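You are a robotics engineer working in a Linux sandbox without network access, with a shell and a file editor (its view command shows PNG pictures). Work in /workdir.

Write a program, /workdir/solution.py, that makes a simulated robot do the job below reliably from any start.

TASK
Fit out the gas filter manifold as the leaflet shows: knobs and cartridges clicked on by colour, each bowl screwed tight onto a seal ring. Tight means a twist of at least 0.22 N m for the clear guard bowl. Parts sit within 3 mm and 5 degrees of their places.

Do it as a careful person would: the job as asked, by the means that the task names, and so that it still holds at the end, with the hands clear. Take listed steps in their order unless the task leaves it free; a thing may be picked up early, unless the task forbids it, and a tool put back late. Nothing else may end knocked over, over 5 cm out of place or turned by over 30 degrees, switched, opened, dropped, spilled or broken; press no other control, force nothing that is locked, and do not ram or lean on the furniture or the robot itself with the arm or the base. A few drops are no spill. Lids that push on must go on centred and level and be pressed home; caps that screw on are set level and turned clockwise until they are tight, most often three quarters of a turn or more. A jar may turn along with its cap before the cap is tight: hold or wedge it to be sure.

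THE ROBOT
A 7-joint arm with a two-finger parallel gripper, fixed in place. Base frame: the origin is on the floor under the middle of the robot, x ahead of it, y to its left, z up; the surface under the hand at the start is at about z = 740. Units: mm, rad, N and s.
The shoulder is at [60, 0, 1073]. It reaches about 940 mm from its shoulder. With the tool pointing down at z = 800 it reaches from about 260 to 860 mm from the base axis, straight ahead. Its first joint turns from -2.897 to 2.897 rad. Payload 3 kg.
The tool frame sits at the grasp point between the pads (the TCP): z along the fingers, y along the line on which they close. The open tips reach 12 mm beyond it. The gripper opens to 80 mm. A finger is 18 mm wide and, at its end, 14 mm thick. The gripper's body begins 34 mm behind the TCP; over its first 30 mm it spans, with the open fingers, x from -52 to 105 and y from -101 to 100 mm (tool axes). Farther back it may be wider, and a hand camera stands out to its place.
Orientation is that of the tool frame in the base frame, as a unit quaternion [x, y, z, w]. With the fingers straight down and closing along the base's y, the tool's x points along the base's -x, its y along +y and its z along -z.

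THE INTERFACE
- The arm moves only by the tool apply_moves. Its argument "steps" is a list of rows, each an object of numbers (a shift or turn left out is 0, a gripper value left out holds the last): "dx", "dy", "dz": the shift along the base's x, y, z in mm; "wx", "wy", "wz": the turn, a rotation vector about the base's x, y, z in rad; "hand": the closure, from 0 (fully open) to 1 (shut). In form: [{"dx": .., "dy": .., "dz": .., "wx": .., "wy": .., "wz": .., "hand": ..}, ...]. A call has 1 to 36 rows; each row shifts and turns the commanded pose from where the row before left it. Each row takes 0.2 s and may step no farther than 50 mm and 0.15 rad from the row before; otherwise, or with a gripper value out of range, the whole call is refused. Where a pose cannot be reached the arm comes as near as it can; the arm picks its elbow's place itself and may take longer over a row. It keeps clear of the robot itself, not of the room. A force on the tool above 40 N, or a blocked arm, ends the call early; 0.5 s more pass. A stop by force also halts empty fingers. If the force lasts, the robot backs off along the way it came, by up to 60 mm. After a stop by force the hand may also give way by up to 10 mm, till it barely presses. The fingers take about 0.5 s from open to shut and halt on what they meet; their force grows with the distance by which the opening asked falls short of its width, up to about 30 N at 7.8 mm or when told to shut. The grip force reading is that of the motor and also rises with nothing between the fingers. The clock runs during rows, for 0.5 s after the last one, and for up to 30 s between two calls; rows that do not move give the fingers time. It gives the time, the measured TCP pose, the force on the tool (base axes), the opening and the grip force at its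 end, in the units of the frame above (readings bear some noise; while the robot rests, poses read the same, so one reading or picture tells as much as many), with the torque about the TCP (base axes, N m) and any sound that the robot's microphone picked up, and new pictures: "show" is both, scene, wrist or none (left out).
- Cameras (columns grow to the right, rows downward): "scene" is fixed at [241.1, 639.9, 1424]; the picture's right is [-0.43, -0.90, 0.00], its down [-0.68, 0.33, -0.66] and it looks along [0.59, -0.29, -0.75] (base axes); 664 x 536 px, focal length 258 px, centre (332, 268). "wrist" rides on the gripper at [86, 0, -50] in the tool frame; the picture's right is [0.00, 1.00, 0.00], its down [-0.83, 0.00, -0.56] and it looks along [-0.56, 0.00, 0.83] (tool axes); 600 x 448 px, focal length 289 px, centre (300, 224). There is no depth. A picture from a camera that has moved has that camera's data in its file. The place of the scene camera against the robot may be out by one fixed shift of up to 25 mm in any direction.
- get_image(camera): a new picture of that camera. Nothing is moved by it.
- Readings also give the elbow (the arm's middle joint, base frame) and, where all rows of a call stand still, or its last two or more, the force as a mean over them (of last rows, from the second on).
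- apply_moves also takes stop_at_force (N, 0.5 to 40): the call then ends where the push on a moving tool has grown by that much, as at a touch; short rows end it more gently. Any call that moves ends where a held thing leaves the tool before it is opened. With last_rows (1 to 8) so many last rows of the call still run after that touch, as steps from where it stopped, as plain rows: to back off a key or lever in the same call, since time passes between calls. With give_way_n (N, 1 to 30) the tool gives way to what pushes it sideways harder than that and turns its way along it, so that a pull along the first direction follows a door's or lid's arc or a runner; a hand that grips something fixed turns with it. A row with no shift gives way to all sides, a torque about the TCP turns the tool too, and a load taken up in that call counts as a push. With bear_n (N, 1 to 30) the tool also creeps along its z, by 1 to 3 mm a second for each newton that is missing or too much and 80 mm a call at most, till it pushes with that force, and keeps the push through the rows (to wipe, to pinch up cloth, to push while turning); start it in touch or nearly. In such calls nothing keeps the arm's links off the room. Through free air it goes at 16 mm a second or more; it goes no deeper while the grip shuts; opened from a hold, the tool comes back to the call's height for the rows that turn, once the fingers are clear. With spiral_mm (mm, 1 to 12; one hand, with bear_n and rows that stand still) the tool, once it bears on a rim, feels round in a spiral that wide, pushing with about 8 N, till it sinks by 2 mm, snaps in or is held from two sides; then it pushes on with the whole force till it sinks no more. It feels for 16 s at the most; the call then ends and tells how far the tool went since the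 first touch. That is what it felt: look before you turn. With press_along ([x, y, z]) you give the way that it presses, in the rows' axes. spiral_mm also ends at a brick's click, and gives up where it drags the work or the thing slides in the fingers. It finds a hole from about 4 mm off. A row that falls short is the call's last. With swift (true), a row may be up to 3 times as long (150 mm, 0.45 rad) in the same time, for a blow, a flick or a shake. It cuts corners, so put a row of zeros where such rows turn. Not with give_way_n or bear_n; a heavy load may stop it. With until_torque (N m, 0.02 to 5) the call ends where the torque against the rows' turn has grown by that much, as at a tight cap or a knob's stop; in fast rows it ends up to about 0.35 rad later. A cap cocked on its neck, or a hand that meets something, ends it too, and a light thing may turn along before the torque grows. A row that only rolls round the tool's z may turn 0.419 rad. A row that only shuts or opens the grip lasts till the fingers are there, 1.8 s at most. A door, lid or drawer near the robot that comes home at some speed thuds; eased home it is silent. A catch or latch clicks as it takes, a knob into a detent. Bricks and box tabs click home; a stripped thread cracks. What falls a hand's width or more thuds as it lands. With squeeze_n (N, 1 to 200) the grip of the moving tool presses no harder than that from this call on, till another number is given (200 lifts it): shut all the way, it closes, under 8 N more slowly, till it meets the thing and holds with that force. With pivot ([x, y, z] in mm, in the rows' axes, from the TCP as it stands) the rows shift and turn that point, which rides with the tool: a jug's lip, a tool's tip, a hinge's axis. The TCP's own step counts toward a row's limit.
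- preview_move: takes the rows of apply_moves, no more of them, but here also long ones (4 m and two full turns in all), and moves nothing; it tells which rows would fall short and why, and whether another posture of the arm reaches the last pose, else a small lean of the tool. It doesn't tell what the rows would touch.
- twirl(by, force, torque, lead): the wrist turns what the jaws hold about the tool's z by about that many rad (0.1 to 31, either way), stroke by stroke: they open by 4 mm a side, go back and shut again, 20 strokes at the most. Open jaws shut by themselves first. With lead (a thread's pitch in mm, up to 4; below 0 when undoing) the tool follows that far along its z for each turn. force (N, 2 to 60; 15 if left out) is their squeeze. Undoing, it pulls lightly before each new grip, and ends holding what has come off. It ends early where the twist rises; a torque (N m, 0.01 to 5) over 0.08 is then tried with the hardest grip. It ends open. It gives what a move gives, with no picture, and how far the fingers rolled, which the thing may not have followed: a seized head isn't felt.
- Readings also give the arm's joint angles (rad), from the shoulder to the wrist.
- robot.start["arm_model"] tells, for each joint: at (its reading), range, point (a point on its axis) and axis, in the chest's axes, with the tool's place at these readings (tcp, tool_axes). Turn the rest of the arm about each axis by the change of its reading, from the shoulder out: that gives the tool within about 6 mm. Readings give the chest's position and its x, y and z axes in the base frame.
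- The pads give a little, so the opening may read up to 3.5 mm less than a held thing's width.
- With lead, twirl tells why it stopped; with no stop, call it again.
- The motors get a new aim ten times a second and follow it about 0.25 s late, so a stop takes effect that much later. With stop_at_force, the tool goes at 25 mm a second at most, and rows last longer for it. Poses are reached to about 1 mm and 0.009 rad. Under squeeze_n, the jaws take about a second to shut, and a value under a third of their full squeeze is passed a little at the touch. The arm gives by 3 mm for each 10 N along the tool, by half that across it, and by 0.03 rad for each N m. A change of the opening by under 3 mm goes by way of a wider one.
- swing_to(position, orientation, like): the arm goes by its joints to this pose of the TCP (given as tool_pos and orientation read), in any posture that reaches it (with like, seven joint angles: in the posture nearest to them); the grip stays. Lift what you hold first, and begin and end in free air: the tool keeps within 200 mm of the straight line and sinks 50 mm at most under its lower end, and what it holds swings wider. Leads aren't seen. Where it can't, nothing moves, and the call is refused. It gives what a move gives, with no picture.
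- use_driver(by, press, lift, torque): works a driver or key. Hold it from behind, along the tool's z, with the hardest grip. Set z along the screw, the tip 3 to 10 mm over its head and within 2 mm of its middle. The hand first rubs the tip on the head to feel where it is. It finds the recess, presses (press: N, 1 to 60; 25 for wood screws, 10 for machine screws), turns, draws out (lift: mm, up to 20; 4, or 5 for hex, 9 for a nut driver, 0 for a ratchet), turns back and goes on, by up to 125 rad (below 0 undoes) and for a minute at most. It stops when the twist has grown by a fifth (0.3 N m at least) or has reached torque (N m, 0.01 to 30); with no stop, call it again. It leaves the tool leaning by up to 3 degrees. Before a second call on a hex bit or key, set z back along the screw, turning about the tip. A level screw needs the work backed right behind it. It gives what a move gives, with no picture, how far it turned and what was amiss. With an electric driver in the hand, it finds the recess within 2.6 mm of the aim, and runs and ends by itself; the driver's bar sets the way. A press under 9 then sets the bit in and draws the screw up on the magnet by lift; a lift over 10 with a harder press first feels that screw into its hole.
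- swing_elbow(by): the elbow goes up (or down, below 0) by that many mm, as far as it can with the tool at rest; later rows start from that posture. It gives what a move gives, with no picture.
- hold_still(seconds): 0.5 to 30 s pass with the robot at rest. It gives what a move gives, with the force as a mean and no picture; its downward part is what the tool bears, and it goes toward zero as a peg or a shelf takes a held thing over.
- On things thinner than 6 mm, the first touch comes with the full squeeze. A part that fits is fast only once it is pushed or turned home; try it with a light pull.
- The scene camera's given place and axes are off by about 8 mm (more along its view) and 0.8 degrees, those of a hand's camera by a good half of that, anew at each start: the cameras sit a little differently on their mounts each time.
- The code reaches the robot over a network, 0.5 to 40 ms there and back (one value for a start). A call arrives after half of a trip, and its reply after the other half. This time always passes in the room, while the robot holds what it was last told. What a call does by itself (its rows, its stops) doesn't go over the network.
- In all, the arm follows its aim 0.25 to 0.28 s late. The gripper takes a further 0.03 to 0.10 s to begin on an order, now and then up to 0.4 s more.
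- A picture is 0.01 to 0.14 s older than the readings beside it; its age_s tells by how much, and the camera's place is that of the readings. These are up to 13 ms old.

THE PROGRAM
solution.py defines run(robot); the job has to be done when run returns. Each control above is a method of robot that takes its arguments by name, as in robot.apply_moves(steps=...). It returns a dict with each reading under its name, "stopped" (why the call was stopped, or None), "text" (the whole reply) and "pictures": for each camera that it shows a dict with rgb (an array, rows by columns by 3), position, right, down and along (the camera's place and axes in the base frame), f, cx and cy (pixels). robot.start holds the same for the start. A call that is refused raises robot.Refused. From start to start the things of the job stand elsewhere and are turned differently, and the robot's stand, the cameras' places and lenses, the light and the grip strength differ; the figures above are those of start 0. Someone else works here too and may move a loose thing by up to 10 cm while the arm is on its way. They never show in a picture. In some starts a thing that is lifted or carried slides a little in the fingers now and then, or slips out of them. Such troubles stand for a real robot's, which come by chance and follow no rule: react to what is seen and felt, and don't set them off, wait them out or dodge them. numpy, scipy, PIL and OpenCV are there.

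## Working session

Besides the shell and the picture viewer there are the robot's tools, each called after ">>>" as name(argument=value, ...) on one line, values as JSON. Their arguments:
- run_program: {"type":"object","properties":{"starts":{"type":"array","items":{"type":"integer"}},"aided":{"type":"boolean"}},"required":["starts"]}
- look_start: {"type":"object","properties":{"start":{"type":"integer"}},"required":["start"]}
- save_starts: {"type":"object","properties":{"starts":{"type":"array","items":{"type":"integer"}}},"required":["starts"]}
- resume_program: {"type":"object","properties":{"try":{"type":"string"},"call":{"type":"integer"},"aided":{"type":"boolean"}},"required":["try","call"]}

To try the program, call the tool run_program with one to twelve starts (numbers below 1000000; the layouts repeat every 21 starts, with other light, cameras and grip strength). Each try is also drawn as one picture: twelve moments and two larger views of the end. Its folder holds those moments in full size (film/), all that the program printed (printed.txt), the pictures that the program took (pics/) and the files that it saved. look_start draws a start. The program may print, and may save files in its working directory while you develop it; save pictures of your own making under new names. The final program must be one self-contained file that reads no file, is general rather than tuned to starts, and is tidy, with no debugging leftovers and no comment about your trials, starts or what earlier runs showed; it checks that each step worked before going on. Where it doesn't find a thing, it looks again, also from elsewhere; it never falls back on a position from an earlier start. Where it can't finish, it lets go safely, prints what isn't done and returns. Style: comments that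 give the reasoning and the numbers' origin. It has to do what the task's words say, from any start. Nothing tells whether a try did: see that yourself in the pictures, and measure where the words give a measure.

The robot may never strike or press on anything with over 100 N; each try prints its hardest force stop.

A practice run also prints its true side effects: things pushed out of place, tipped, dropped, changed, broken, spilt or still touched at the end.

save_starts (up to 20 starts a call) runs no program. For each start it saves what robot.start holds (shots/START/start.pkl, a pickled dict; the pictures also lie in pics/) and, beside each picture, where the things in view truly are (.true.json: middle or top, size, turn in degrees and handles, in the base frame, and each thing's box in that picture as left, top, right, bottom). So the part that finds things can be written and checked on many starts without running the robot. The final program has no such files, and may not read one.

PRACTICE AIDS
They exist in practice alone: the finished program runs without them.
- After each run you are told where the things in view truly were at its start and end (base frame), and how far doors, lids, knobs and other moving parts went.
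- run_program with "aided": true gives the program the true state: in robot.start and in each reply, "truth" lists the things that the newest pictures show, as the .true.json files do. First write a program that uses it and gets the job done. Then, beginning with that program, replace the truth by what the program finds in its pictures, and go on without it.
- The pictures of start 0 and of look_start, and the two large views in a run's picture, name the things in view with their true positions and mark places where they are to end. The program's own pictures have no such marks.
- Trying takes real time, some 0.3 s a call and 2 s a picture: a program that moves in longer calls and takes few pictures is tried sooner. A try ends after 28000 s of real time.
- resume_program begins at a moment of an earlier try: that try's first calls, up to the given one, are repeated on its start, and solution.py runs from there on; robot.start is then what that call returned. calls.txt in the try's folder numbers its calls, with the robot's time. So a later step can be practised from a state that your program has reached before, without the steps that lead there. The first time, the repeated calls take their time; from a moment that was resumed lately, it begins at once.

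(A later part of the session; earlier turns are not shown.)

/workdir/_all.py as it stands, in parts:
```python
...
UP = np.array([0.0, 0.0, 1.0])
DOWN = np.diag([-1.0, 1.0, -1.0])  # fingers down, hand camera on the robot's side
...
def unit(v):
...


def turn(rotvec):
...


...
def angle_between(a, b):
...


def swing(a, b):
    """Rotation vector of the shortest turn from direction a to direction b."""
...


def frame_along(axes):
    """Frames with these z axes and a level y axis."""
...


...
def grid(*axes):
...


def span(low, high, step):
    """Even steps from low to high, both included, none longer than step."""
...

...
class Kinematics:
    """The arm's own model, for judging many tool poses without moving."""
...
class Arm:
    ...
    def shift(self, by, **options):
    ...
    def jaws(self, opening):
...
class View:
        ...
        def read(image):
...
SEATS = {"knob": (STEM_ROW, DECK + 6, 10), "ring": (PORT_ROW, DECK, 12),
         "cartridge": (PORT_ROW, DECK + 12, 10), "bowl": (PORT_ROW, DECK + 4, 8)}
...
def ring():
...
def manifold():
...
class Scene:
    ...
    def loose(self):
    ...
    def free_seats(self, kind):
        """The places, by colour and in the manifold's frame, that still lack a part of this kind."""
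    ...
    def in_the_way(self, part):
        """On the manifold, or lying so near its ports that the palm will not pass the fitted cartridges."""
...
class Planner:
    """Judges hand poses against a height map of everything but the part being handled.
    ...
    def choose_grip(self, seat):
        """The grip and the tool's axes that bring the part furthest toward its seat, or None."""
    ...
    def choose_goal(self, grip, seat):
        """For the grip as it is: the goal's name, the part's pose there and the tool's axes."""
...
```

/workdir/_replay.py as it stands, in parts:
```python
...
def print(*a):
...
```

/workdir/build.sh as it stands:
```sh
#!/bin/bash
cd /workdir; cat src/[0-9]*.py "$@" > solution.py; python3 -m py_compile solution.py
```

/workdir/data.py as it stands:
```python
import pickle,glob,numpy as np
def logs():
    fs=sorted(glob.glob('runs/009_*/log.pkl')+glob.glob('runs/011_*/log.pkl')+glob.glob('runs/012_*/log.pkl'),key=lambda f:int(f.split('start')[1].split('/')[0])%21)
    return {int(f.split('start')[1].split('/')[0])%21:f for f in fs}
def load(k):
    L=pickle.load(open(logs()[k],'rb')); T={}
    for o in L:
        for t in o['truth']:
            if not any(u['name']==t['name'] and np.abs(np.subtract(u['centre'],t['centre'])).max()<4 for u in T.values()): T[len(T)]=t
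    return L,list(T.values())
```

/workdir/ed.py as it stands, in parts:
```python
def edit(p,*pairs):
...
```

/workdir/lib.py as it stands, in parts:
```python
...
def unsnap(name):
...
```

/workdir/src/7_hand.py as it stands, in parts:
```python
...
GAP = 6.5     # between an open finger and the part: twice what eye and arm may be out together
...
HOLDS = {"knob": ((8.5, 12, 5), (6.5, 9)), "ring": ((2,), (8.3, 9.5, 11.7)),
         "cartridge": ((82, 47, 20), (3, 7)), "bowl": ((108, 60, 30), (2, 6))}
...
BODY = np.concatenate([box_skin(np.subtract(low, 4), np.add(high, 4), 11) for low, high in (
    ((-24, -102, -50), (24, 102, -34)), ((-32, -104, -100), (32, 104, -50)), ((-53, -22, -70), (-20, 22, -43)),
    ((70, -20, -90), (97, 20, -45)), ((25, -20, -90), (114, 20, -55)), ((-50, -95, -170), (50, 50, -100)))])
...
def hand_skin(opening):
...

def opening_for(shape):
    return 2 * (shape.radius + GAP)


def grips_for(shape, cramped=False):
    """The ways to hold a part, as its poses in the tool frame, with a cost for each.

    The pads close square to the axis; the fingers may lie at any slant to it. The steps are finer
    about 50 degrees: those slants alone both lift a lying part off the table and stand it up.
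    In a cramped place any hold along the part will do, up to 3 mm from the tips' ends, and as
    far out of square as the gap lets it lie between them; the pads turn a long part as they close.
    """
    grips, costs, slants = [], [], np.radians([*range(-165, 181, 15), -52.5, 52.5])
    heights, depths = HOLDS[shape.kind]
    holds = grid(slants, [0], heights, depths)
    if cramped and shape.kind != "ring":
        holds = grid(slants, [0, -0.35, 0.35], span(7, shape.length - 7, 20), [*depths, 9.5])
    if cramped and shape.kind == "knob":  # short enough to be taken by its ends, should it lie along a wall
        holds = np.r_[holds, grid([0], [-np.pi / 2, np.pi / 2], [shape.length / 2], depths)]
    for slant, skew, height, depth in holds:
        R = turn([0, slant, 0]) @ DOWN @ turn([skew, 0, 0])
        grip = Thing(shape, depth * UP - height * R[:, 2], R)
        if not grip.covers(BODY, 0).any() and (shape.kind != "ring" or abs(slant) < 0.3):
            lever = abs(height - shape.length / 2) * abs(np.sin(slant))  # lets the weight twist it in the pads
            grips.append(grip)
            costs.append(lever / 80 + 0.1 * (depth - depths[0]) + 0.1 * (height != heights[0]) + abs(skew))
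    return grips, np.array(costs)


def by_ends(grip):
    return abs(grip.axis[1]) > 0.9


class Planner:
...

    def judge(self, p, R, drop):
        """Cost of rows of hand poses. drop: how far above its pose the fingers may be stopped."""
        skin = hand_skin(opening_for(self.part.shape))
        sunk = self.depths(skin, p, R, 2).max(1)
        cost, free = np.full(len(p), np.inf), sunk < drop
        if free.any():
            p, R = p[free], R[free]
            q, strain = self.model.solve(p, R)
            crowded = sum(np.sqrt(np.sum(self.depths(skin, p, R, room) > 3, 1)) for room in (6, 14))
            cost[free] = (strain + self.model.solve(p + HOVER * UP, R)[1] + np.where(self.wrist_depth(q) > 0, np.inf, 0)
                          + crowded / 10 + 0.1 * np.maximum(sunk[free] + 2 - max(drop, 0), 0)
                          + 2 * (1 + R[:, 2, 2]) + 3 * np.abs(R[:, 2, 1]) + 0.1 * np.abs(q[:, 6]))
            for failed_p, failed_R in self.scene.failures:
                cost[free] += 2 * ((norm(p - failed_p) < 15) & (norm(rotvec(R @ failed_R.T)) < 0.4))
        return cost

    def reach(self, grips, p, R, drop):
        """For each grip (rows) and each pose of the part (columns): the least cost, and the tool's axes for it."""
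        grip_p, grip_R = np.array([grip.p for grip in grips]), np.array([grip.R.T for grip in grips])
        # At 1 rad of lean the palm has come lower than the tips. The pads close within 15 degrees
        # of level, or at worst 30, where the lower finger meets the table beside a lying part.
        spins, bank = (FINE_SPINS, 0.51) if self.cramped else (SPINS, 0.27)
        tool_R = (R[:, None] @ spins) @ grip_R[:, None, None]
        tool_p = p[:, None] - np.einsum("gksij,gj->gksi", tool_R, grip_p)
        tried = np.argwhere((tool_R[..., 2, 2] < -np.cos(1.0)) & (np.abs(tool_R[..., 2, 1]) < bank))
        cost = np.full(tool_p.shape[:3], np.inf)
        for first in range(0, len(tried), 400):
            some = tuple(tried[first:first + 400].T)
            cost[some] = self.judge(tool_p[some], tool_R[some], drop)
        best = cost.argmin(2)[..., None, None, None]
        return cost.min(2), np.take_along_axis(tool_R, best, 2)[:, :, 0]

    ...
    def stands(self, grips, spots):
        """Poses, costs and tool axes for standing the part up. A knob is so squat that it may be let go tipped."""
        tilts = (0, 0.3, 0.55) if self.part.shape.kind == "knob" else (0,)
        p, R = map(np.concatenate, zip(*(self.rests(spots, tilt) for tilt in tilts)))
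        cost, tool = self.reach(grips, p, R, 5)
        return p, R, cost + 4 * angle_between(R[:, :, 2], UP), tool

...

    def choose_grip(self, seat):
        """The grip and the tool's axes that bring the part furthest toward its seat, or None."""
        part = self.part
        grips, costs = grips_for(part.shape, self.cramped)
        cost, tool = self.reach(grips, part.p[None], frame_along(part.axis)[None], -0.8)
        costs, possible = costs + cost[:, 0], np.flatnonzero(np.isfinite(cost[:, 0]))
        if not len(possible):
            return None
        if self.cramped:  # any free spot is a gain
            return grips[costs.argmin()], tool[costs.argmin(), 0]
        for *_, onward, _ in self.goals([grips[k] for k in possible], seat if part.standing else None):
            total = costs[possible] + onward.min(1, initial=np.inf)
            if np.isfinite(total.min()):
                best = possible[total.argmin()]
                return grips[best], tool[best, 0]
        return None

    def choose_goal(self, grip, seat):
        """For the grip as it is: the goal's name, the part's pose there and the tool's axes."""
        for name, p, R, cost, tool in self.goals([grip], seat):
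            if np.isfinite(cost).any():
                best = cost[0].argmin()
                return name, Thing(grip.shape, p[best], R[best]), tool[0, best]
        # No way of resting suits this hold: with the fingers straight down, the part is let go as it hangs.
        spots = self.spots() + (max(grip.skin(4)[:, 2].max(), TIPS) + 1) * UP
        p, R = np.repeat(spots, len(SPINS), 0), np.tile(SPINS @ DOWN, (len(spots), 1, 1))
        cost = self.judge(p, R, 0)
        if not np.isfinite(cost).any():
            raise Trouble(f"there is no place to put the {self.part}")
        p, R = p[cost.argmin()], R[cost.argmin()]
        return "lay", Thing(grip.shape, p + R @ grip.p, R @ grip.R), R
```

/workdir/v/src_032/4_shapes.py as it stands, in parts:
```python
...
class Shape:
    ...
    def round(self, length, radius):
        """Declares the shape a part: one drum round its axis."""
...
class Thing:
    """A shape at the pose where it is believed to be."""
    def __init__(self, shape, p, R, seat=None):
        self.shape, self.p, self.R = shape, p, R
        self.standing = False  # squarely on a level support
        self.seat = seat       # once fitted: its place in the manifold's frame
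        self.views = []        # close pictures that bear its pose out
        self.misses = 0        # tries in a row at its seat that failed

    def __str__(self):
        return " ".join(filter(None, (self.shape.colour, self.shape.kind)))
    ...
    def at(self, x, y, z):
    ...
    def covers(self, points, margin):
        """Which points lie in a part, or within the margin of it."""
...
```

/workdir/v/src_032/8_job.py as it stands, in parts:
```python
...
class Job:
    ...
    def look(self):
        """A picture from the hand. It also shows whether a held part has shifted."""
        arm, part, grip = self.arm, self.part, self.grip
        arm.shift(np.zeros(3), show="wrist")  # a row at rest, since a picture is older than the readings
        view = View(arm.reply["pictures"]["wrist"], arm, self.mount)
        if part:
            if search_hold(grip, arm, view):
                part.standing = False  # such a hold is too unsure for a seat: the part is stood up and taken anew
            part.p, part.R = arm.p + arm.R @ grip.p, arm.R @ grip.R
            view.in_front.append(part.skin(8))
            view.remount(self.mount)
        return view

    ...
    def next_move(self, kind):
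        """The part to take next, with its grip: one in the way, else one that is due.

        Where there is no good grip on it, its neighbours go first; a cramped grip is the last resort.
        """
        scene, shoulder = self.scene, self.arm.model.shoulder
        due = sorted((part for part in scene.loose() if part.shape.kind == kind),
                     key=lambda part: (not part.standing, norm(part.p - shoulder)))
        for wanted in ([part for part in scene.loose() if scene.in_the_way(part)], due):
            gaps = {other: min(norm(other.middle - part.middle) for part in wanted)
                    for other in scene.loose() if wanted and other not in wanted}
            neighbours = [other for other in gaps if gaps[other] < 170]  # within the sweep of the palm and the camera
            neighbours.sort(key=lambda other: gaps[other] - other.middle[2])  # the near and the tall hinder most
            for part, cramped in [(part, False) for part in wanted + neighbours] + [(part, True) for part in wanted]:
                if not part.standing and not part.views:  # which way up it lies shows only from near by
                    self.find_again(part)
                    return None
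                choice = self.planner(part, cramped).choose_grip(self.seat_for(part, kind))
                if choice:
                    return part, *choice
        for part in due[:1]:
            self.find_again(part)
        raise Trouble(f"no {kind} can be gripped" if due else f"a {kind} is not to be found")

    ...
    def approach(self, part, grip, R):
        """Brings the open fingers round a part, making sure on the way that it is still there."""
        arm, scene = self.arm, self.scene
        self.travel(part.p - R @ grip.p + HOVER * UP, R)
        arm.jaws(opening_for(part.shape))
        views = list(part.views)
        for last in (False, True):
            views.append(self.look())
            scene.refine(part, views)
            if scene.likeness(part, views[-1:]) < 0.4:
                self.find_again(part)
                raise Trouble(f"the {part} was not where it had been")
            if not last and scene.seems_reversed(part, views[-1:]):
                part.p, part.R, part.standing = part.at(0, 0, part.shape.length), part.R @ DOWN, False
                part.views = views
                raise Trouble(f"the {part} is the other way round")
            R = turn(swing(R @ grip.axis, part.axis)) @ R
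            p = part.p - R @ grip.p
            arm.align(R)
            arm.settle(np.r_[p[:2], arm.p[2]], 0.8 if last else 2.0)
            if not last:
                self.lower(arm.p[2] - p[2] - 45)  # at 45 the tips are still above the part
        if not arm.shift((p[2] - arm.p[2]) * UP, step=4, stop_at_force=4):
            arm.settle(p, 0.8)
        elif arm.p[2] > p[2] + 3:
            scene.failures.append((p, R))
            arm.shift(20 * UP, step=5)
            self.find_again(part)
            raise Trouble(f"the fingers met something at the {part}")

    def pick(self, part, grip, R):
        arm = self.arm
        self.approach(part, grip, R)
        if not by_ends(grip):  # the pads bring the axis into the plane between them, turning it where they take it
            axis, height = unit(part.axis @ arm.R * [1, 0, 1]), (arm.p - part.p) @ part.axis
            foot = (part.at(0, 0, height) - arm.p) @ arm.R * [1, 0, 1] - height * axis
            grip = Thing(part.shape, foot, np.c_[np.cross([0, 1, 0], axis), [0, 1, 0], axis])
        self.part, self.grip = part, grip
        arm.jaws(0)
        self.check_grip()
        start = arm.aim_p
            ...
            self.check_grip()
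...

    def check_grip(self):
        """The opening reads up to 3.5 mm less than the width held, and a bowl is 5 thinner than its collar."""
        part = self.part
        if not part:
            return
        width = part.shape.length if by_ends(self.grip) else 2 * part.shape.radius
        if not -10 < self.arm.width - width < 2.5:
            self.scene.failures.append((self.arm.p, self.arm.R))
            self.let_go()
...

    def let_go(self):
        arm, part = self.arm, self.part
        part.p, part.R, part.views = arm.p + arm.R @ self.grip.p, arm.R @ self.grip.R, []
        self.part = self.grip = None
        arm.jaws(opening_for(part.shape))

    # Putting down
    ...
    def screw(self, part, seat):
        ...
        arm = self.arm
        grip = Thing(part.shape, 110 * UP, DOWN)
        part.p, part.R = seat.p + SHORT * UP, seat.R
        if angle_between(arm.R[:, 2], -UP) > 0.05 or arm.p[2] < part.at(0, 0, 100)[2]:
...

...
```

```bash
cd /workdir && cat > /tmp/e1.py <<'EOF'
from ed import edit
edit('src/7_hand.py',
('''def opening_for(shape):
    return 2 * (shape.radius + GAP)


def grips_for(shape, cramped=False):
    """The ways to hold a part, as its poses in the tool frame, with a cost for each.

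    The pads close square to the axis; the fingers may lie at any slant to it. The steps are finer
    about 50 degrees: those slants alone both lift a lying part off the table and stand it up.
    In a cramped place any hold along the part will do, up to 3 mm from the tips' ends, and as
    far out of square as the gap lets it lie between them; the pads turn a long part as they close.
    """
    grips, costs, slants = [], [], np.radians([*range(-165, 181, 15), -52.5, 52.5])
    heights, depths = HOLDS[shape.kind]
    holds = grid(slants, [0], heights, depths)
    if cramped and shape.kind != "ring":
        holds = grid(slants, [0, -0.35, 0.35], span(7, shape.length - 7, 20), [*depths, 9.5])
    if cramped and shape.kind == "knob":  # short enough to be taken by its ends, should it lie along a wall
        holds = np.r_[holds, grid([0], [-np.pi / 2, np.pi / 2], [shape.length / 2], depths)]
    for slant, skew, height, depth in holds:
        R = turn([0, slant, 0]) @ DOWN @ turn([skew, 0, 0])
        grip = Thing(shape, depth * UP - height * R[:, 2], R)
        if not grip.covers(BODY, 0).any() and (shape.kind != "ring" or abs(slant) < 0.3):
            lever = abs(height - shape.length / 2) * abs(np.sin(slant))  # lets the weight twist it in the pads
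            grips.append(grip)
            costs.append(lever / 80 + 0.1 * (depth - depths[0]) + 0.1 * (height != heights[0]) + abs(skew))
    return grips, np.array(costs)


def by_ends(grip):
    return abs(grip.axis[1]) > 0.9
''','''class Grip(Thing):
    """A part in the tool frame, with the pads round a point of it that lies at a place in that frame."""

    def __init__(self, shape, point, place, R):
        super().__init__(shape, place - R @ point, R)
        self.point = point

    @property
    def square(self):
        """The part's axis once the pads have closed: along their line if they take its ends, else across it."""
        return unit(self.axis * ([0, 1, 0] if abs(self.axis[1]) > 0.8 else [1, 0, 1]))

    @property
    def width(self):
        return self.shape.length if self.square[1] else 2 * (self.shape.radius - abs(self.point[1]))

    @property
    def opening(self):
        """A part that lies out of square needs more room between the 18 mm wide pads, and gets less of a gap."""
        skew = angle_between(self.axis, self.square)
        return round(np.clip((self.width + 18 * np.sin(skew)) / np.cos(skew) + 5, self.width + 2 * GAP, 80))

    def closed(self, p, axis):
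        """The grip on a part found at p with that axis: the pads centre it and turn it square."""
        R = turn(swing(self.axis, axis)) @ self.R
        found = Grip(self.shape, self.point, p + R @ self.point, R)
        return Grip(self.shape, self.point, found.at(*self.point) * [1, 0, 1], turn(swing(axis, found.square)) @ R)


def grips_for(shape, cramped=False):
    """The ways to hold a part, with a cost for each.

    The pads close square to the axis; the fingers may lie at any slant to it. The steps are finer
    about 50 degrees: those slants alone both lift a lying part off the table and stand it up.
    In a cramped place any hold along the part will do, up to 3 mm from the tips' ends and
    out of square; a knob may be taken by its ends, and a ring be pinched by its rim.
    """
    grips, costs, slants = [], [], np.radians([*range(-165, 181, 15), -52.5, 52.5])
    (heights, depths), slight, skews = HOLDS[shape.kind], slants[np.abs(slants) < 0.3], np.array([0, -0.35, 0.35])
    if not cramped:
        holds = grid(slight if shape.kind == "ring" else slants, [0], [0], heights, depths)
    elif shape.kind == "ring":  # a flat pad meets its inside 14.5 mm from its middle, so a pinch is at 18
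        holds = np.r_[grid(slants, [0], [0], heights, depths),
                      grid(slight, np.r_[skews, skews - np.pi / 2, skews + np.pi / 2], [-18, 18], heights, (4, *depths))]
    else:
        skews = np.r_[skews, np.multiply([-1, 1], np.pi / 2 if shape.kind == "knob" else 0.75)]
        holds = grid(slants, skews, [0], span(7, shape.length - 7, 20), [*depths, 9.5])
    for slant, skew, side, height, depth in holds:
        grip = Grip(shape, np.array([0, side, height]), depth * UP, turn([0, slant, 0]) @ DOWN @ turn([skew, 0, 0]))
        if not grip.covers(BODY, 0).any():
            lever = abs(height - shape.length / 2) * abs(np.sin(slant))  # lets the weight twist it in the pads
            grips.append(grip)
            costs.append(lever / 80 + 0.1 * abs(depth - depths[0]) + 0.1 * (height != heights[0]) + abs(skew))
    return grips, np.array(costs)
'''),
('''    def judge(self, p, R, drop):
        """Cost of rows of hand poses. drop: how far above its pose the fingers may be stopped."""
        skin = hand_skin(opening_for(self.part.shape))
''','''    def judge(self, p, R, opening, drop):
        """Cost of rows of hand poses. drop: how far above its pose the fingers may be stopped."""
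        skin = hand_skin(opening)
'''),
('''        tried = np.argwhere((tool_R[..., 2, 2] < -np.cos(1.0)) & (np.abs(tool_R[..., 2, 1]) < bank))
        cost = np.full(tool_p.shape[:3], np.inf)
        for first in range(0, len(tried), 400):
            some = tuple(tried[first:first + 400].T)
            cost[some] = self.judge(tool_p[some], tool_R[some], drop)
''','''        sensible = (tool_R[..., 2, 2] < -np.cos(1.0)) & (np.abs(tool_R[..., 2, 1]) < bank)
        cost, openings = np.full(sensible.shape, np.inf), np.array([grip.opening for grip in grips])
        for opening in set(openings):
            tried = np.argwhere(sensible & (openings == opening)[:, None, None])
            for first in range(0, len(tried), 400):
                some = tuple(tried[first:first + 400].T)
                cost[some] = self.judge(tool_p[some], tool_R[some], opening, drop)
'''),
('''        """Poses, costs and tool axes for standing the part up. A knob is so squat that it may be let go tipped."""
        tilts = (0, 0.3, 0.55) if self.part.shape.kind == "knob" else (0,)
''','''        """Poses, costs and tool axes for standing the part up. The squat ones right themselves if let go tipped."""
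        tilts = {"knob": (0, 0.3, 0.55), "ring": (0, 0.3, 0.6, 1.0)}.get(self.part.shape.kind, (0,))
'''),
('''        cost = self.judge(p, R, 0)
''','''        cost = self.judge(p, R, grip.opening, 0)
'''),
)
edit('src/8_job.py',
('''        arm.jaws(opening_for(part.shape))
        views = list(part.views)''','''        arm.jaws(grip.opening)
        views = list(part.views)'''),
('''        if not by_ends(grip):  # the pads bring the axis into the plane between them, turning it where they take it
            axis, height = unit(part.axis @ arm.R * [1, 0, 1]), (arm.p - part.p) @ part.axis
            foot = (part.at(0, 0, height) - arm.p) @ arm.R * [1, 0, 1] - height * axis
            grip = Thing(part.shape, foot, np.c_[np.cross([0, 1, 0], axis), [0, 1, 0], axis])
        self.part, self.grip = part, grip
''','''        self.part, self.grip = part, grip.closed((part.p - arm.p) @ arm.R, part.axis @ arm.R)
'''),
('''        """The opening reads up to 3.5 mm less than the width held, and a bowl is 5 thinner than its collar."""
        part = self.part
        if not part:
            return
        width = part.shape.length if by_ends(self.grip) else 2 * part.shape.radius
        if not -10 < self.arm.width - width < 2.5:
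''','''        """The opening reads up to 3.5 mm less than the width held, and a bowl is 5 thinner than its collar."""
        part = self.part
        if part and not max(self.grip.width - 10, 0.8) < self.arm.width < self.grip.width + 2.5:  # empty, it reads 0.3
'''),
('''        arm, part = self.arm, self.part
        part.p, part.R, part.views = arm.p + arm.R @ self.grip.p, arm.R @ self.grip.R, []
        self.part = self.grip = None
        arm.jaws(opening_for(part.shape))
''','''        arm, part, grip = self.arm, self.part, self.grip
        part.p, part.R, part.views = arm.p + arm.R @ grip.p, arm.R @ grip.R, []
        self.part = self.grip = None
        arm.jaws(grip.opening)
'''),
('''        grip = Thing(part.shape, 110 * UP, DOWN)
''','''        grip = Grip(part.shape, 110 * UP, np.zeros(3), DOWN)
'''),
('''        arm.jaws(opening_for(part.shape))
        arm.shift(45 * UP, step=8)
''','''        arm.jaws(grip.opening)
        arm.shift(45 * UP, step=8)
'''),
('''        Where there is no good grip on it, its neighbours go first; a cramped grip is the last resort.
''','''        Where there is no good grip on it, its neighbours go first. Once they have, a cramped grip is tried.
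'''),
('''            for part, cramped in [(part, False) for part in wanted + neighbours] + [(part, True) for part in wanted]:
''','''            options = [(part, False) for part in wanted + neighbours] + [(part, True) for part in wanted]
            for part, cramped in sorted(options, key=lambda option: option[0] in gaps and option[0].set_aside):
'''),
('''                if choice:
                    return part, *choice
''','''                if choice:
                    part.set_aside = part in gaps
                    return part, *choice
'''),
)
edit('src/4_shapes.py',
('''        self.standing = False  # squarely on a level support
        self.seat = seat       # once fitted: its place in the manifold's frame
        self.views = []        # close pictures that bear its pose out
        self.misses = 0        # tries in a row at its seat that failed
''','''        self.standing = False   # squarely on a level support
        self.set_aside = False  # moved once to make room for another part
        self.seat = seat        # once fitted: its place in the manifold's frame
        self.views = []         # close pictures that bear its pose out
        self.misses = 0         # tries in a row at its seat that failed
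'''))
EOF
python3 -c "import sys; sys.path.insert(0,'/workdir'); exec(open('/tmp/e1.py').read())"; grep -n "opening_for\|by_ends" src/* dev_spy.py t_*.py | head -20; ./build.sh; awk 'length>120{print FILENAME": "FNR}' src/*; cat dev_spy.py | head -120
```

```text
t_108.py:19:skin=hand_skin(opening_for(q.shape))
t_133b.py:17:skin=hand_skin(opening_for(q.shape))
t_161b.py:17:skin=hand_skin(opening_for(q.shape))
t_relax.py:16:    skin=hand_skin(opening_for(shape)+(6 if len(yaws)>1 else 0))
src/7_hand.py: 78


# ---- development logging ----
import pickle, traceback, time
LOG=[]; NOTES=[]; STATE={'truth':None,'t':0,'n':0}
def strip(r):
    r=dict(r); r['pictures']={k:{a:b for a,b in v.items() if a!='rgb'} for k,v in r.get('pictures',{}).items()}; return r
def say(*a):
    line=f"[{STATE['n']:4d} {STATE['t']:6.0f}] "+' '.join(str(np.round(x,1).tolist()) if isinstance(x,np.ndarray) else f'{x:.2f}' if isinstance(x,float) else str(x) for x in a)
    NOTES.append(line)
    if STATE.get('echo'): _print(line)
_print=print
def print(*a):
    say('PRINT',*a)
    if not STATE.get('echo') and str(a[0]).startswith(('Giving','Done')): _print(*a)
class Spy:
    def __init__(s,robot): s.r=robot; s.start=robot.start; s.Refused=robot.Refused; LOG.append(('start',{},strip(robot.start)))
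    def __getattr__(s,name):
        def call(**k):
            try: r=getattr(s.r,name)(**k)
            except s.r.Refused as e:
                LOG.append((name,k,str(e))); say('REFUSED',name,str(e)[:200]); raise
            LOG.append((name,k,strip(r))); STATE['n']=len(LOG)-1; STATE['t']=r.get('t',STATE['t']); STATE['w']=r.get('gripper_width',STATE.get('w'))
            if r.get('pictures') and 'truth' in r: STATE['truth']=r['truth']
            if r.get('heard'): say('heard',r['heard'])
            if r.get('stopped') and name!='preview_move': say('stop',name,r['stopped'][:70],np.array(r['contact_force']),'z',float(r['tool_pos'][2]))
            if name=='twirl': say('twirl',r.get('fingers rolled'),r.get('strokes'),np.array(r['tool_pos']),r['ft_torque'])
            if name=='swing_to': say('swing')
            if 'would fall short' in r: say('short',str(r['would fall short'])[:150])
            return r
        return call
def truth_of(q):
    c=[t for t in STATE['truth'] or [] if t['name'].endswith(q.shape.kind) and (q.shape.colour is None or t['name'].startswith(q.shape.colour))]
    if not c: return ['(no truth)'] if STATE['truth'] else []
    mid=q.middle if q.shape.kind!='manifold' else q.at(0,0,24)
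    t=min(c,key=lambda t:norm(mid-t['centre']))
    return ['err',mid-t['centre'],'tilt',round(float(np.degrees(np.arccos(np.clip(q.axis[2],-1,1)))),1),'/',t['tilt']]
def wrap(cls,name,before=None,after=None):
    f=getattr(cls,name)
    def g(s,*a,**k):
        if before: before(s,*a,**k)
        r=f(s,*a,**k)
        if after: after(s,r,*a,**k)
        return r
    setattr(cls,name,g)
def pol(j,p,R):
    o=j.arm.model.polar(p,R); return f"R{o[1]:.0f} out{-o[4]:.1f} sd{o[3]:.1f} roll{o[5]:.1f}"
def mf(j,p): return np.round((p-j.scene.manifold.p)@j.scene.manifold.R)
wrap(Job,'survey',after=lambda j,r:say('SURVEY',len(j.scene.parts),'mount',j.mount[:3],j.mount[3:]*1000,[f'{q}:{np.degrees(np.arccos(np.clip(q.axis[2],-1,1))):.0f}' for q in j.scene.parts if not q.standing]))
wrap(Job,'pick',before=lambda j,q,g,R:say('PICK',q,mf(j,q.middle),'slant',round(np.degrees(np.arctan2(-g.axis[0],-g.axis[2]))),g.p,pol(j,q.p-R@g.p,R)),
     after=lambda j,r,q,g,R:say(' gripped w',float(j.arm.width),'grip',j.grip.p))
wrap(Job,'hunt',before=lambda j,p:say('HUNT',mf(j,p),[str(Thing(s,0,0)) for s,c in j.missing()]),after=lambda j,r,p:say(' found',j.scene.parts[-1],mf(j,j.scene.parts[-1].middle),j.scene.parts[-1].standing,*truth_of(j.scene.parts[-1]),'missing',len(j.missing())))
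wrap(Scene,'likeness',after=lambda s,r,q,v:say('  like',q,float(r),*truth_of(q)))
wrap(Planner,'choose_goal',after=lambda s,r,g,seat:say('GOAL',r[0],np.round((r[1].middle-s.scene.manifold.p)@s.scene.manifold.R),round(float(np.degrees(np.arccos(np.clip(r[1].axis[2],-1,1)))))))
_hold=search_hold
def search_hold(g,arm,v):
    m0,a0=g.middle,g.axis; r=_hold(g,arm,v); q=Thing(g.shape,arm.p+arm.R@g.p,arm.R@g.R)
    say('  held',q,'w',float(STATE['w']),'slide',float((arm.R@(g.middle-m0))[2]),*(['ASKEW',arm.R@(g.middle-m0),round(float(np.degrees(angle_between(a0,g.axis))))] if r else []),*truth_of(q)); return r
wrap(Job,'measure_manifold',before=lambda j,v:STATE.update(m=j.scene.manifold.p.copy(),shares=[]),after=lambda j,r,v:say('  manifold moved',j.scene.manifold.p-STATE['m'],'share',np.round(np.array(STATE['shares'])*100),*truth_of(j.scene.manifold)[:2]))
wrap(Job,'seat_part',before=lambda j,s:say('  insert miss',j.arm.p+j.arm.R@j.grip.p-s.p-(SEATS[s.shape.kind][2]+5)*UP),after=lambda j,r,s:say('SEATED',Thing(s.shape,0,0)))
wrap(Job,'press',after=lambda j,r,s,*a:say('  above',float(j.above(s)),'tips',float(j.arm.tips-s.p[2])))
wrap(Job,'feel',before=lambda j:say('FEEL'))
_fit=fit
def fit(*a,**k):
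    z=a[0].p[2]; r=_fit(*a,**k)
    if len(r): STATE.setdefault('shares',[]).append(r[-1]); STATE['last']=('share',float(r[-1]),'dz',float(a[0].p[2]-z))
    if k.get('mount') is not None: say('calibration shares',np.round(r*100))
    return r
_like=likeness
def likeness(shape,p,R,views,reach,others=()):
    r=_like(shape,p,R,views,reach,others)
    if len(p)==2: say('  flip',shape.kind,len(views),'home',float(r[0]),'short',float(r[1:].max()),*truth_of(Thing(shape,p[0],R[0])))
    if len(p)==9 and reach==2: STATE.setdefault('hs',[]).append(round(float(r.max()),2))
    return r
wrap(Scene,'is_home',before=lambda s,q,v:STATE.update(hs=[]),after=lambda s,r,q,v:(r or q in s.parts) and say('INSPECT',q.shape.kind,len(v),r,STATE['hs'],*truth_of(q)))
_run=run
def run(robot):
    t0=time.time()
    try: _run(Spy(robot))
    except Exception:
        say(traceback.format_exc()); _print(traceback.format_exc().strip().splitlines()[-1][:150])
    say('END real',time.time()-t0)
    if not STATE.get('echo'):
        pickle.dump(LOG,open('log.pkl','wb')); open('notes.txt','w').write('\n'.join(NOTES)+'\n')
```

```bash
cd /workdir && cat > t_snapgrip.py <<'EOF'
from lib import *
for name in sys.argv[1:]:
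    S,mount=unsnap(name); K=Kinematics(pickle.load(open('runs/'+name.rsplit('_',1)[0]+'/log.pkl','rb'))[0][2])
    due=[k for k in SEATS if S.free_seats(k)][0]
    print('==',name,due)
    for q in S.loose():
        if q.shape.kind!=due and not S.in_the_way(q): continue
        t0=time.time(); P=Planner(S,K,q,False); c=P.choose_grip(None); how='normal'
        if not c: P=Planner(S,K,q,True); c=P.choose_grip(None); how='cramped'
        print(q,(q.middle-S.manifold.p)@S.manifold.R,q.axis@S.manifold.R,'standing',q.standing,how if c else None,round(time.time()-t0,1))
        if c:
            g,R=c; print('   point',g.point,'place',g.at(*g.point),'axis',g.axis,'open',g.opening,'width',g.width,'tool z',R[:,2],'y',R[:,1])
            g2=g.closed(g.p,g.axis); t0=time.time(); n,goal,R=Planner(S,K,q).choose_goal(g2,None); print('   goal',n,goal.p,goal.axis,'tool z',R[:,2],round(time.time()-t0,1))
EOF
nproc; python3 t_snapgrip.py 032_start203_226 032_start206_318 032_start207_380 032_start209_454 031_start161_479; (python3 t_cover.py bowl 0 5 11 14 20 > /tmp/cb.txt &  python3 t_cover.py cartridge 0 5 11 14 20 > /tmp/cc.txt; wait); cat /tmp/cb.txt /tmp/cc.txt
```

```text
2
== 032_start203_226 knob
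green knob [ -81.85 -464.99    8.5 ] [0. 0. 1.] standing True normal 7.3
   point [ 0.  0. 12.] place [0.  0.  6.5] axis [ 0.26  0.   -0.97] open 38 width 25.0 tool z [-0.13  0.22 -0.97] y [0.87 0.5  0.  ]
   goal stand [348.11 301.4  740.  ] [0. 0. 1.] tool z [-0.18 -0.18 -0.97] 0.5
blue knob [ -19.43 -164.28    8.89] [ 0.08 -0.05 -1.  ] standing False cramped 1.1
   point [0. 0. 7.] place [0.  0.  9.5] axis [-0.26  0.    0.97] open 38 width 25.0 tool z [ 0.01  0.26 -0.96] y [0.95 0.31 0.09]
   goal lay [298.11 351.4  757.  ] [ 0. -0. -1.] tool z [-0.25 -0.07 -0.97] 6.9
== 032_start206_318 ring
ring [11.29 61.6  34.07] [-0.14 -0.28  0.95] standing False cramped 0.7
   point [  0. -18.   2.] place [0.  0.  9.5] axis [ 0.26  0.   -0.97] open 20 width 7.0 tool z [-0.02  0.05 -1.  ] y [-0.95 -0.3   0.  ]
   goal stand [252.   394.33 740.  ] [0. 0. 1.] tool z [-0.13 -0.22 -0.97] 0.6
ring [ -7.38 105.31  28.  ] [0. 0. 1.] standing True cramped 0.7
   point [ 0. 18.  2.] place [ 0.   0.  11.7] axis [ 0.  0. -1.] open 20 width 7.0 tool z [ 0.  0. -1.] y [-0.87  0.5   0.  ]
   goal stand [202.   446.33 740.  ] [0. 0. 1.] tool z [ 0.  0. -1.] 0.7
== 032_start207_380 ring
== 032_start209_454 cartridge
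blue cartridge [  94.61 -227.08   12.68] [ 0.32  0.95 -0.01] standing False None 1.8
== 031_start161_479 cartridge
green cartridge [232.67   1.5   12.52] [ 0.45 -0.89 -0.02] standing False cramped 1.9
   point [0. 0. 7.] place [0. 0. 7.] axis [-0.63 -0.68  0.37] open 57 width 26.0 tool z [ 0.41  0.1  -0.91] y [-0.41  0.91 -0.08]
   goal lay [573.34 450.52 780.49] [ 0.83 -0.48 -0.3 ] tool z [ 0.19 -0.11 -0.98] 1.2
0 bowl 0.7 0.95 4.4 31
5 bowl 0.675 0.975 2.4 29
11 bowl 0.8 0.95 1.9 18
14 bowl 0.975 1.0 1.9 7
20 bowl 0.75 0.95 2.4 23
0 cartridge 0.675 0.95 4.2 34
5 cartridge 0.725 0.95 2.0 24
11 cartridge 0.675 0.9 2.5 25
14 cartridge 0.975 1.0 2.8 8
20 cartridge 0.675 0.95 2.0 26
```

```bash
cd /workdir && cat > /tmp/e2.py <<'EOF'
from ed import edit
edit('src/7_hand.py',
('''        holds = np.r_[grid(slants, [0], [0], heights, depths),
                      grid(slight, np.r_[skews, skews - np.pi / 2, skews + np.pi / 2], [-18, 18], heights, (4, *depths))]
''','''        skews = np.r_[skews, skews - np.pi / 2, skews + np.pi / 2]
        holds = np.r_[grid(slants, [0], [0], heights, depths), grid(slight, skews, [-18, 18], heights, [4, *depths])]
'''),
('''        if self.cramped:  # any free spot is a gain
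            return grips[costs.argmin()], tool[costs.argmin(), 0]
''','''        if self.cramped:  # any free spot is a gain
            choices = ((grips[k], tool[k, 0]) for k in possible[costs[possible].argsort()])
            return next((choice for choice in choices if self.turns_freely(*choice)), None)
'''),
('''    def choose_grip(self, seat):
''','''    def turns_freely(self, grip, R):
        """Whether the closing pads swing the part away from what it lies against, and not into it."""
        p = self.part.p - R @ grip.p
        before, after = (np.sum(self.depths(held.skin(4), p[None], R[None], 2) > 3)
                         for held in (grip, grip.closed(grip.p, grip.axis)))
        return after < before + 30  # points of the skin: its short end sweeps a little

    def choose_grip(self, seat):
'''))
EOF
python3 -c "import sys; sys.path.insert(0,'/workdir'); exec(open('/tmp/e2.py').read())"; ./build.sh; awk 'length>120{print FILENAME": "FNR}' src/*
python3 t_snapgrip.py 032_start203_226 032_start206_318 032_start209_454 031_start161_479; (python3 t_cover.py bowl 0 5 11 14 20 > /tmp/cb.txt &  python3 t_cover.py cartridge 0 5 11 14 20 > /tmp/cc.txt; wait); cat /tmp/cb.txt /tmp/cc.txt; grep -n "found ring" runs/032_start207/notes.txt | tail -3
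```

```text
== 032_start203_226 knob
green knob [ -81.85 -464.99    8.5 ] [0. 0. 1.] standing True normal 6.5
   point [ 0.  0. 12.] place [0.  0.  6.5] axis [ 0.26  0.   -0.97] open 38 width 25.0 tool z [-0.13  0.22 -0.97] y [0.87 0.5  0.  ]
   goal stand [348.11 301.4  740.  ] [0. 0. 1.] tool z [-0.18 -0.18 -0.97] 0.5
blue knob [ -19.43 -164.28    8.89] [ 0.08 -0.05 -1.  ] standing False cramped 0.9
   point [0. 0. 7.] place [0.  0.  9.5] axis [-0.26  0.    0.97] open 38 width 25.0 tool z [ 0.01  0.26 -0.96] y [0.95 0.31 0.09]
   goal lay [298.11 351.4  757.  ] [ 0. -0. -1.] tool z [-0.25 -0.07 -0.97] 6.0
== 032_start206_318 ring
ring [11.29 61.6  34.07] [-0.14 -0.28  0.95] standing False cramped 0.7
   point [  0. -18.   2.] place [0.  0.  9.5] axis [ 0.26  0.   -0.97] open 20 width 7.0 tool z [-0.02  0.05 -1.  ] y [-0.95 -0.3   0.  ]
   goal stand [252.   394.33 740.  ] [0. 0. 1.] tool z [-0.13 -0.22 -0.97] 0.6
ring [ -7.38 105.31  28.  ] [0. 0. 1.] standing True cramped 0.6
   point [ 0. 18.  2.] place [ 0.   0.  11.7] axis [ 0.  0. -1.] open 20 width 7.0 tool z [ 0.  0. -1.] y [-0.87  0.5   0.  ]
   goal stand [202.   446.33 740.  ] [0. 0. 1.] tool z [ 0.  0. -1.] 0.6
== 032_start209_454 cartridge
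blue cartridge [  94.61 -227.08   12.68] [ 0.32  0.95 -0.01] standing False None 1.5
== 031_start161_479 cartridge
green cartridge [232.67   1.5   12.52] [ 0.45 -0.89 -0.02] standing False cramped 1.6
   point [0. 0. 7.] place [0.  0.  9.5] axis [-0.71 -0.68  0.19] open 57 width 26.0 tool z [ 0.26  0.23 -0.94] y [-0.41  0.91  0.11]
   goal lay [571.5  451.58 753.  ] [ 0.87 -0.5   0.  ] tool z [ 0.22 -0.13 -0.97] 1.0
0 bowl 0.7 0.875 3.9 27
5 bowl 0.675 0.9 2.2 27
11 bowl 0.8 0.9 2.1 18
14 bowl 0.975 1.0 1.9 7
20 bowl 0.75 0.875 2.3 22
0 cartridge 0.675 0.925 3.0 30
5 cartridge 0.725 0.925 2.0 24
11 cartridge 0.675 0.875 2.6 26
14 cartridge 0.975 1.0 2.7 7
20 cartridge 0.675 0.9 2.0 26
270:[ 648    893]  found ring [-62.0, -20.0, 20.0] False err [0.6, -0.0, -0.4] tilt 64.10 / 62 missing 0
280:[ 672    924]  found ring [-62.0, -20.0, 20.0] False err [0.7, 0.1, -0.3] tilt 64.70 / 62 missing 0
290:[ 696    954]  found ring [-62.0, -20.0, 20.0] False err [0.6, -0.1, -0.1] tilt 63.60 / 62 missing 0
```

```bash
cd /workdir && cat > /tmp/e3.py <<'EOF'
from ed import edit
edit('src/7_hand.py',
('''            choices = ((grips[k], tool[k, 0]) for k in possible[costs[possible].argsort()])
            return next((choice for choice in choices if self.turns_freely(*choice)), None)
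''','''            best = min(possible, key=lambda k: costs[k] + self.turning_cost(grips[k], tool[k, 0]))
            return grips[best], tool[best, 0]
'''),
('''    def turns_freely(self, grip, R):
        """Whether the closing pads swing the part away from what it lies against, and not into it."""
        p = self.part.p - R @ grip.p
        before, after = (np.sum(self.depths(held.skin(4), p[None], R[None], 2) > 3)
                         for held in (grip, grip.closed(grip.p, grip.axis)))
        return after < before + 30  # points of the skin: its short end sweeps a little
''','''    def turning_cost(self, grip, R):
        """The closing pads are to swing a part away from what it lies against, and not into it."""
        p = self.part.p - R @ grip.p
        before, after = (np.mean(self.depths(held.skin(4), p[None], R[None], 2) > 3)
                         for held in (grip, grip.closed(grip.p, grip.axis)))
        return 40 * max(after - before, 0)
'''))
EOF
python3 -c "import sys; sys.path.insert(0,'/workdir'); exec(open('/tmp/e3.py').read())"; ./build.sh
cat > t_ring2.py <<'EOF'
from lib import *
name='032_start207_380'
S,mount=unsnap(name); K=Kinematics(pickle.load(open('runs/'+name.rsplit('_',1)[0]+'/log.pkl','rb'))[0][2])
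M=S.manifold
def case(c,tilt,az):
    ax=M.R@np.array([np.sin(tilt)*np.cos(az),np.sin(tilt)*np.sin(az),np.cos(tilt)]); q=Thing(ring(),M.at(*c)-2*ax,frame_along(ax)); q.standing=tilt==0
    t0=time.time(); P=Planner(S,K,q,False); ch=P.choose_grip(None); how='normal'
    if not ch: P=Planner(S,K,q,True); ch=P.choose_grip(None); how='cramped'
    print(c,round(np.degrees(tilt)),round(np.degrees(az)),how if ch else None,round(time.time()-t0,1))
    if ch:
        g,R=ch; print('   point',g.point,'place',g.at(*g.point),'axis',g.axis,'open',g.opening,'width',g.width,'tool z',R[:,2]@M.R,'y',R[:,1]@M.R)
        g2=g.closed(g.p,g.axis); t0=time.time(); n,goal,R=Planner(S,K,q).choose_goal(g2,None); print('   goal',n,goal.p,goal.axis,'tool z',R[:,2],round(time.time()-t0,1))
r=np.radians
case([-62,-20,20],r(64),np.pi); case([-62,-44,20],r(64),np.pi); case([-62,0,20],r(64),np.pi);case([-60,-44,21.5],r(85),np.pi)
case([62,-44,20],r(64),0); case([68,0,17],r(45),0); case([-68,0,17],r(45),np.pi); case([-20,140,20],r(64),np.pi/2)
case([-79,0,2],0,0); case([79,0,2],0,0); case([-36,44,28],0,0); case([-36,3,28],0,0); case([25,44,28],0,0); case([-5,157,2],0,0)
case([20,30,34],r(17),np.pi/2); case([-30,20,42],r(35),np.pi/2); case([20,5,41],r(10),np.pi*.75); case([-150,0,21.5],r(90),0)
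EOF
python3 t_ring2.py
```

```text
[-62, -20, 20] 64 180 cramped 0.5
   point [  0. -18.   2.] place [ 0.   0.  11.7] axis [ 0.09  0.94 -0.33] open 17 width 4 tool z [-0.1   0.23 -0.97] y [-0.97  0.17  0.14]
   goal lay [413.06 360.93 762.5 ] [-0.71  0.71 -0.  ] tool z [ 0.  0. -1.] 0.1
[-62, -44, 20] 64 180 cramped 0.5
   point [  0. -18.   2.] place [0.  0.  9.5] axis [-0.09  0.94 -0.33] open 17 width 4 tool z [-0.12  0.02 -0.99] y [-0.99 -0.09  0.11]
   goal lay [406.48 354.34 762.5 ] [-0.71  0.71 -0.  ] tool z [ 0.  0. -1.] 0.1
[-62, 0, 20] 64 180 None 0.4
[-60, -44, 21.5] 85 180 cramped 0.6
   point [  0. -18.   2.] place [0.  0.  8.3] axis [ 0.  1. -0.] open 17 width 4 tool z [-0.09 -0.13 -0.99] y [-1.    0.    0.09]
   goal lay [409.77 357.63 762.41] [-0.71  0.71  0.  ] tool z [ 0.  0. -1.] 0.1
[62, -44, 20] 64 0 cramped 0.5
   point [  0. -18.   2.] place [ 0.   0.  11.7] axis [-0.24  0.34 -0.91] open 20 width 7.0 tool z [-0.64  0.11 -0.76] y [ 0.56  0.75 -0.36]
   goal stand [408.36 359.05 740.  ] [0. 0. 1.] tool z [-0.25 -0.07 -0.97] 0.5
[68, 0, 17] 45 0 cramped 0.4
   point [ 0. 18.  2.] place [ 0.   0.  11.7] axis [ 0.  0. -1.] open 20 width 7.0 tool z [-0.71  0.   -0.71] y [ 0.09  0.99 -0.09]
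   goal stand [408.36 359.05 740.  ] [0. 0. 1.] tool z [ 0.  0. -1.] 0.5
[-68, 0, 17] 45 180 None 0.5
[-20, 140, 20] 64 90 cramped 0.4
   point [  0. -18.   2.] place [ 0.   0.  11.7] axis [-0.09  0.94 -0.33] open 17 width 4 tool z [-0.23  0.1  -0.97] y [-0.17  0.97  0.14]
   goal lay [406.48 354.34 762.5 ] [-0.71  0.71 -0.  ] tool z [ 0.  0. -1.] 0.1
[-79, 0, 2] 0 0 None 0.6
[79, 0, 2] 0 0 normal 0.6
   point [0. 0. 2.] place [ 0.   0.  11.7] axis [ 0.  0. -1.] open 56 width 43.0 tool z [ 0.  0. -1.] y [-0.01  1.    0.  ]
   goal stand [408.36 359.05 740.  ] [0. 0. 1.] tool z [ 0.  0. -1.] 0.5
[-36, 44, 28] 0 0 normal 0.6
   point [0. 0. 2.] place [ 0.   0.  11.7] axis [ 0.  0. -1.] open 56 width 43.0 tool z [ 0.  0. -1.] y [-0.97  0.25  0.  ]
   goal stand [408.36 359.05 740.  ] [0. 0. 1.] tool z [ 0.  0. -1.] 0.5
[-36, 3, 28] 0 0 normal 0.6
   point [0. 0. 2.] place [ 0.   0.  11.7] axis [ 0.  0. -1.] open 56 width 43.0 tool z [ 0.  0. -1.] y [-0.51  0.86  0.  ]
   goal stand [408.36 359.05 740.  ] [0. 0. 1.] tool z [ 0.  0. -1.] 0.5
[25, 44, 28] 0 0 normal 0.6
   point [0. 0. 2.] place [ 0.   0.  11.7] axis [ 0.  0. -1.] open 56 width 43.0 tool z [ 0.  0. -1.] y [-1.   -0.01  0.  ]
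   goal stand [408.36 359.05 740.  ] [0. 0. 1.] tool z [ 0.  0. -1.] 0.5
[-5, 157, 2] 0 0 cramped 0.6
   point [ 0. 18.  2.] place [ 0.   0.  11.7] axis [ 0.  0. -1.] open 20 width 7.0 tool z [ 0.  0. -1.] y [-0.97  0.25  0.  ]
   goal stand [408.36 359.05 740.  ] [0. 0. 1.] tool z [ 0.  0. -1.] 0.5
[20, 30, 34] 17 90 normal 3.0
   point [0. 0. 2.] place [0.  0.  8.3] axis [ 0.  0. -1.] open 56 width 43.0 tool z [-0.   -0.29 -0.96] y [-1.  0.  0.]
   goal stand [408.36 359.05 740.  ] [0. 0. 1.] tool z [ 0.  0. -1.] 0.4
[-30, 20, 42] 35 90 normal 1.6
   point [0. 0. 2.] place [ 0.   0.  11.7] axis [-0.26  0.   -0.97] open 56 width 43.0 tool z [-0.   -0.34 -0.94] y [-1.  0.  0.]
   goal stand [408.36 359.05 740.  ] [0. 0. 1.] tool z [-0.22 -0.13 -0.97] 0.5
[20, 5, 41] 10 135 normal 3.5
   point [0. 0. 2.] place [ 0.   0.  11.7] axis [ 0.26  0.   -0.97] open 56 width 43.0 tool z [-0.1   0.01 -0.99] y [ 0.5   0.86 -0.04]
   goal stand [408.36 359.05 740.  ] [0. 0. 1.] tool z [-0.18 -0.18 -0.97] 0.5
[-150, 0, 21.5] 90 0 cramped 0.8
   point [0. 0. 2.] place [0.  0.  8.3] axis [-0.97  0.   -0.26] open 56 width 43.0 tool z [-0.26  0.   -0.97] y [-0.  1.  0.]
   goal stand [409.81 359.89 758.09] [-0.73 -0.42  0.54] tool z [-0.26 -0.15 -0.95] 0.1
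```

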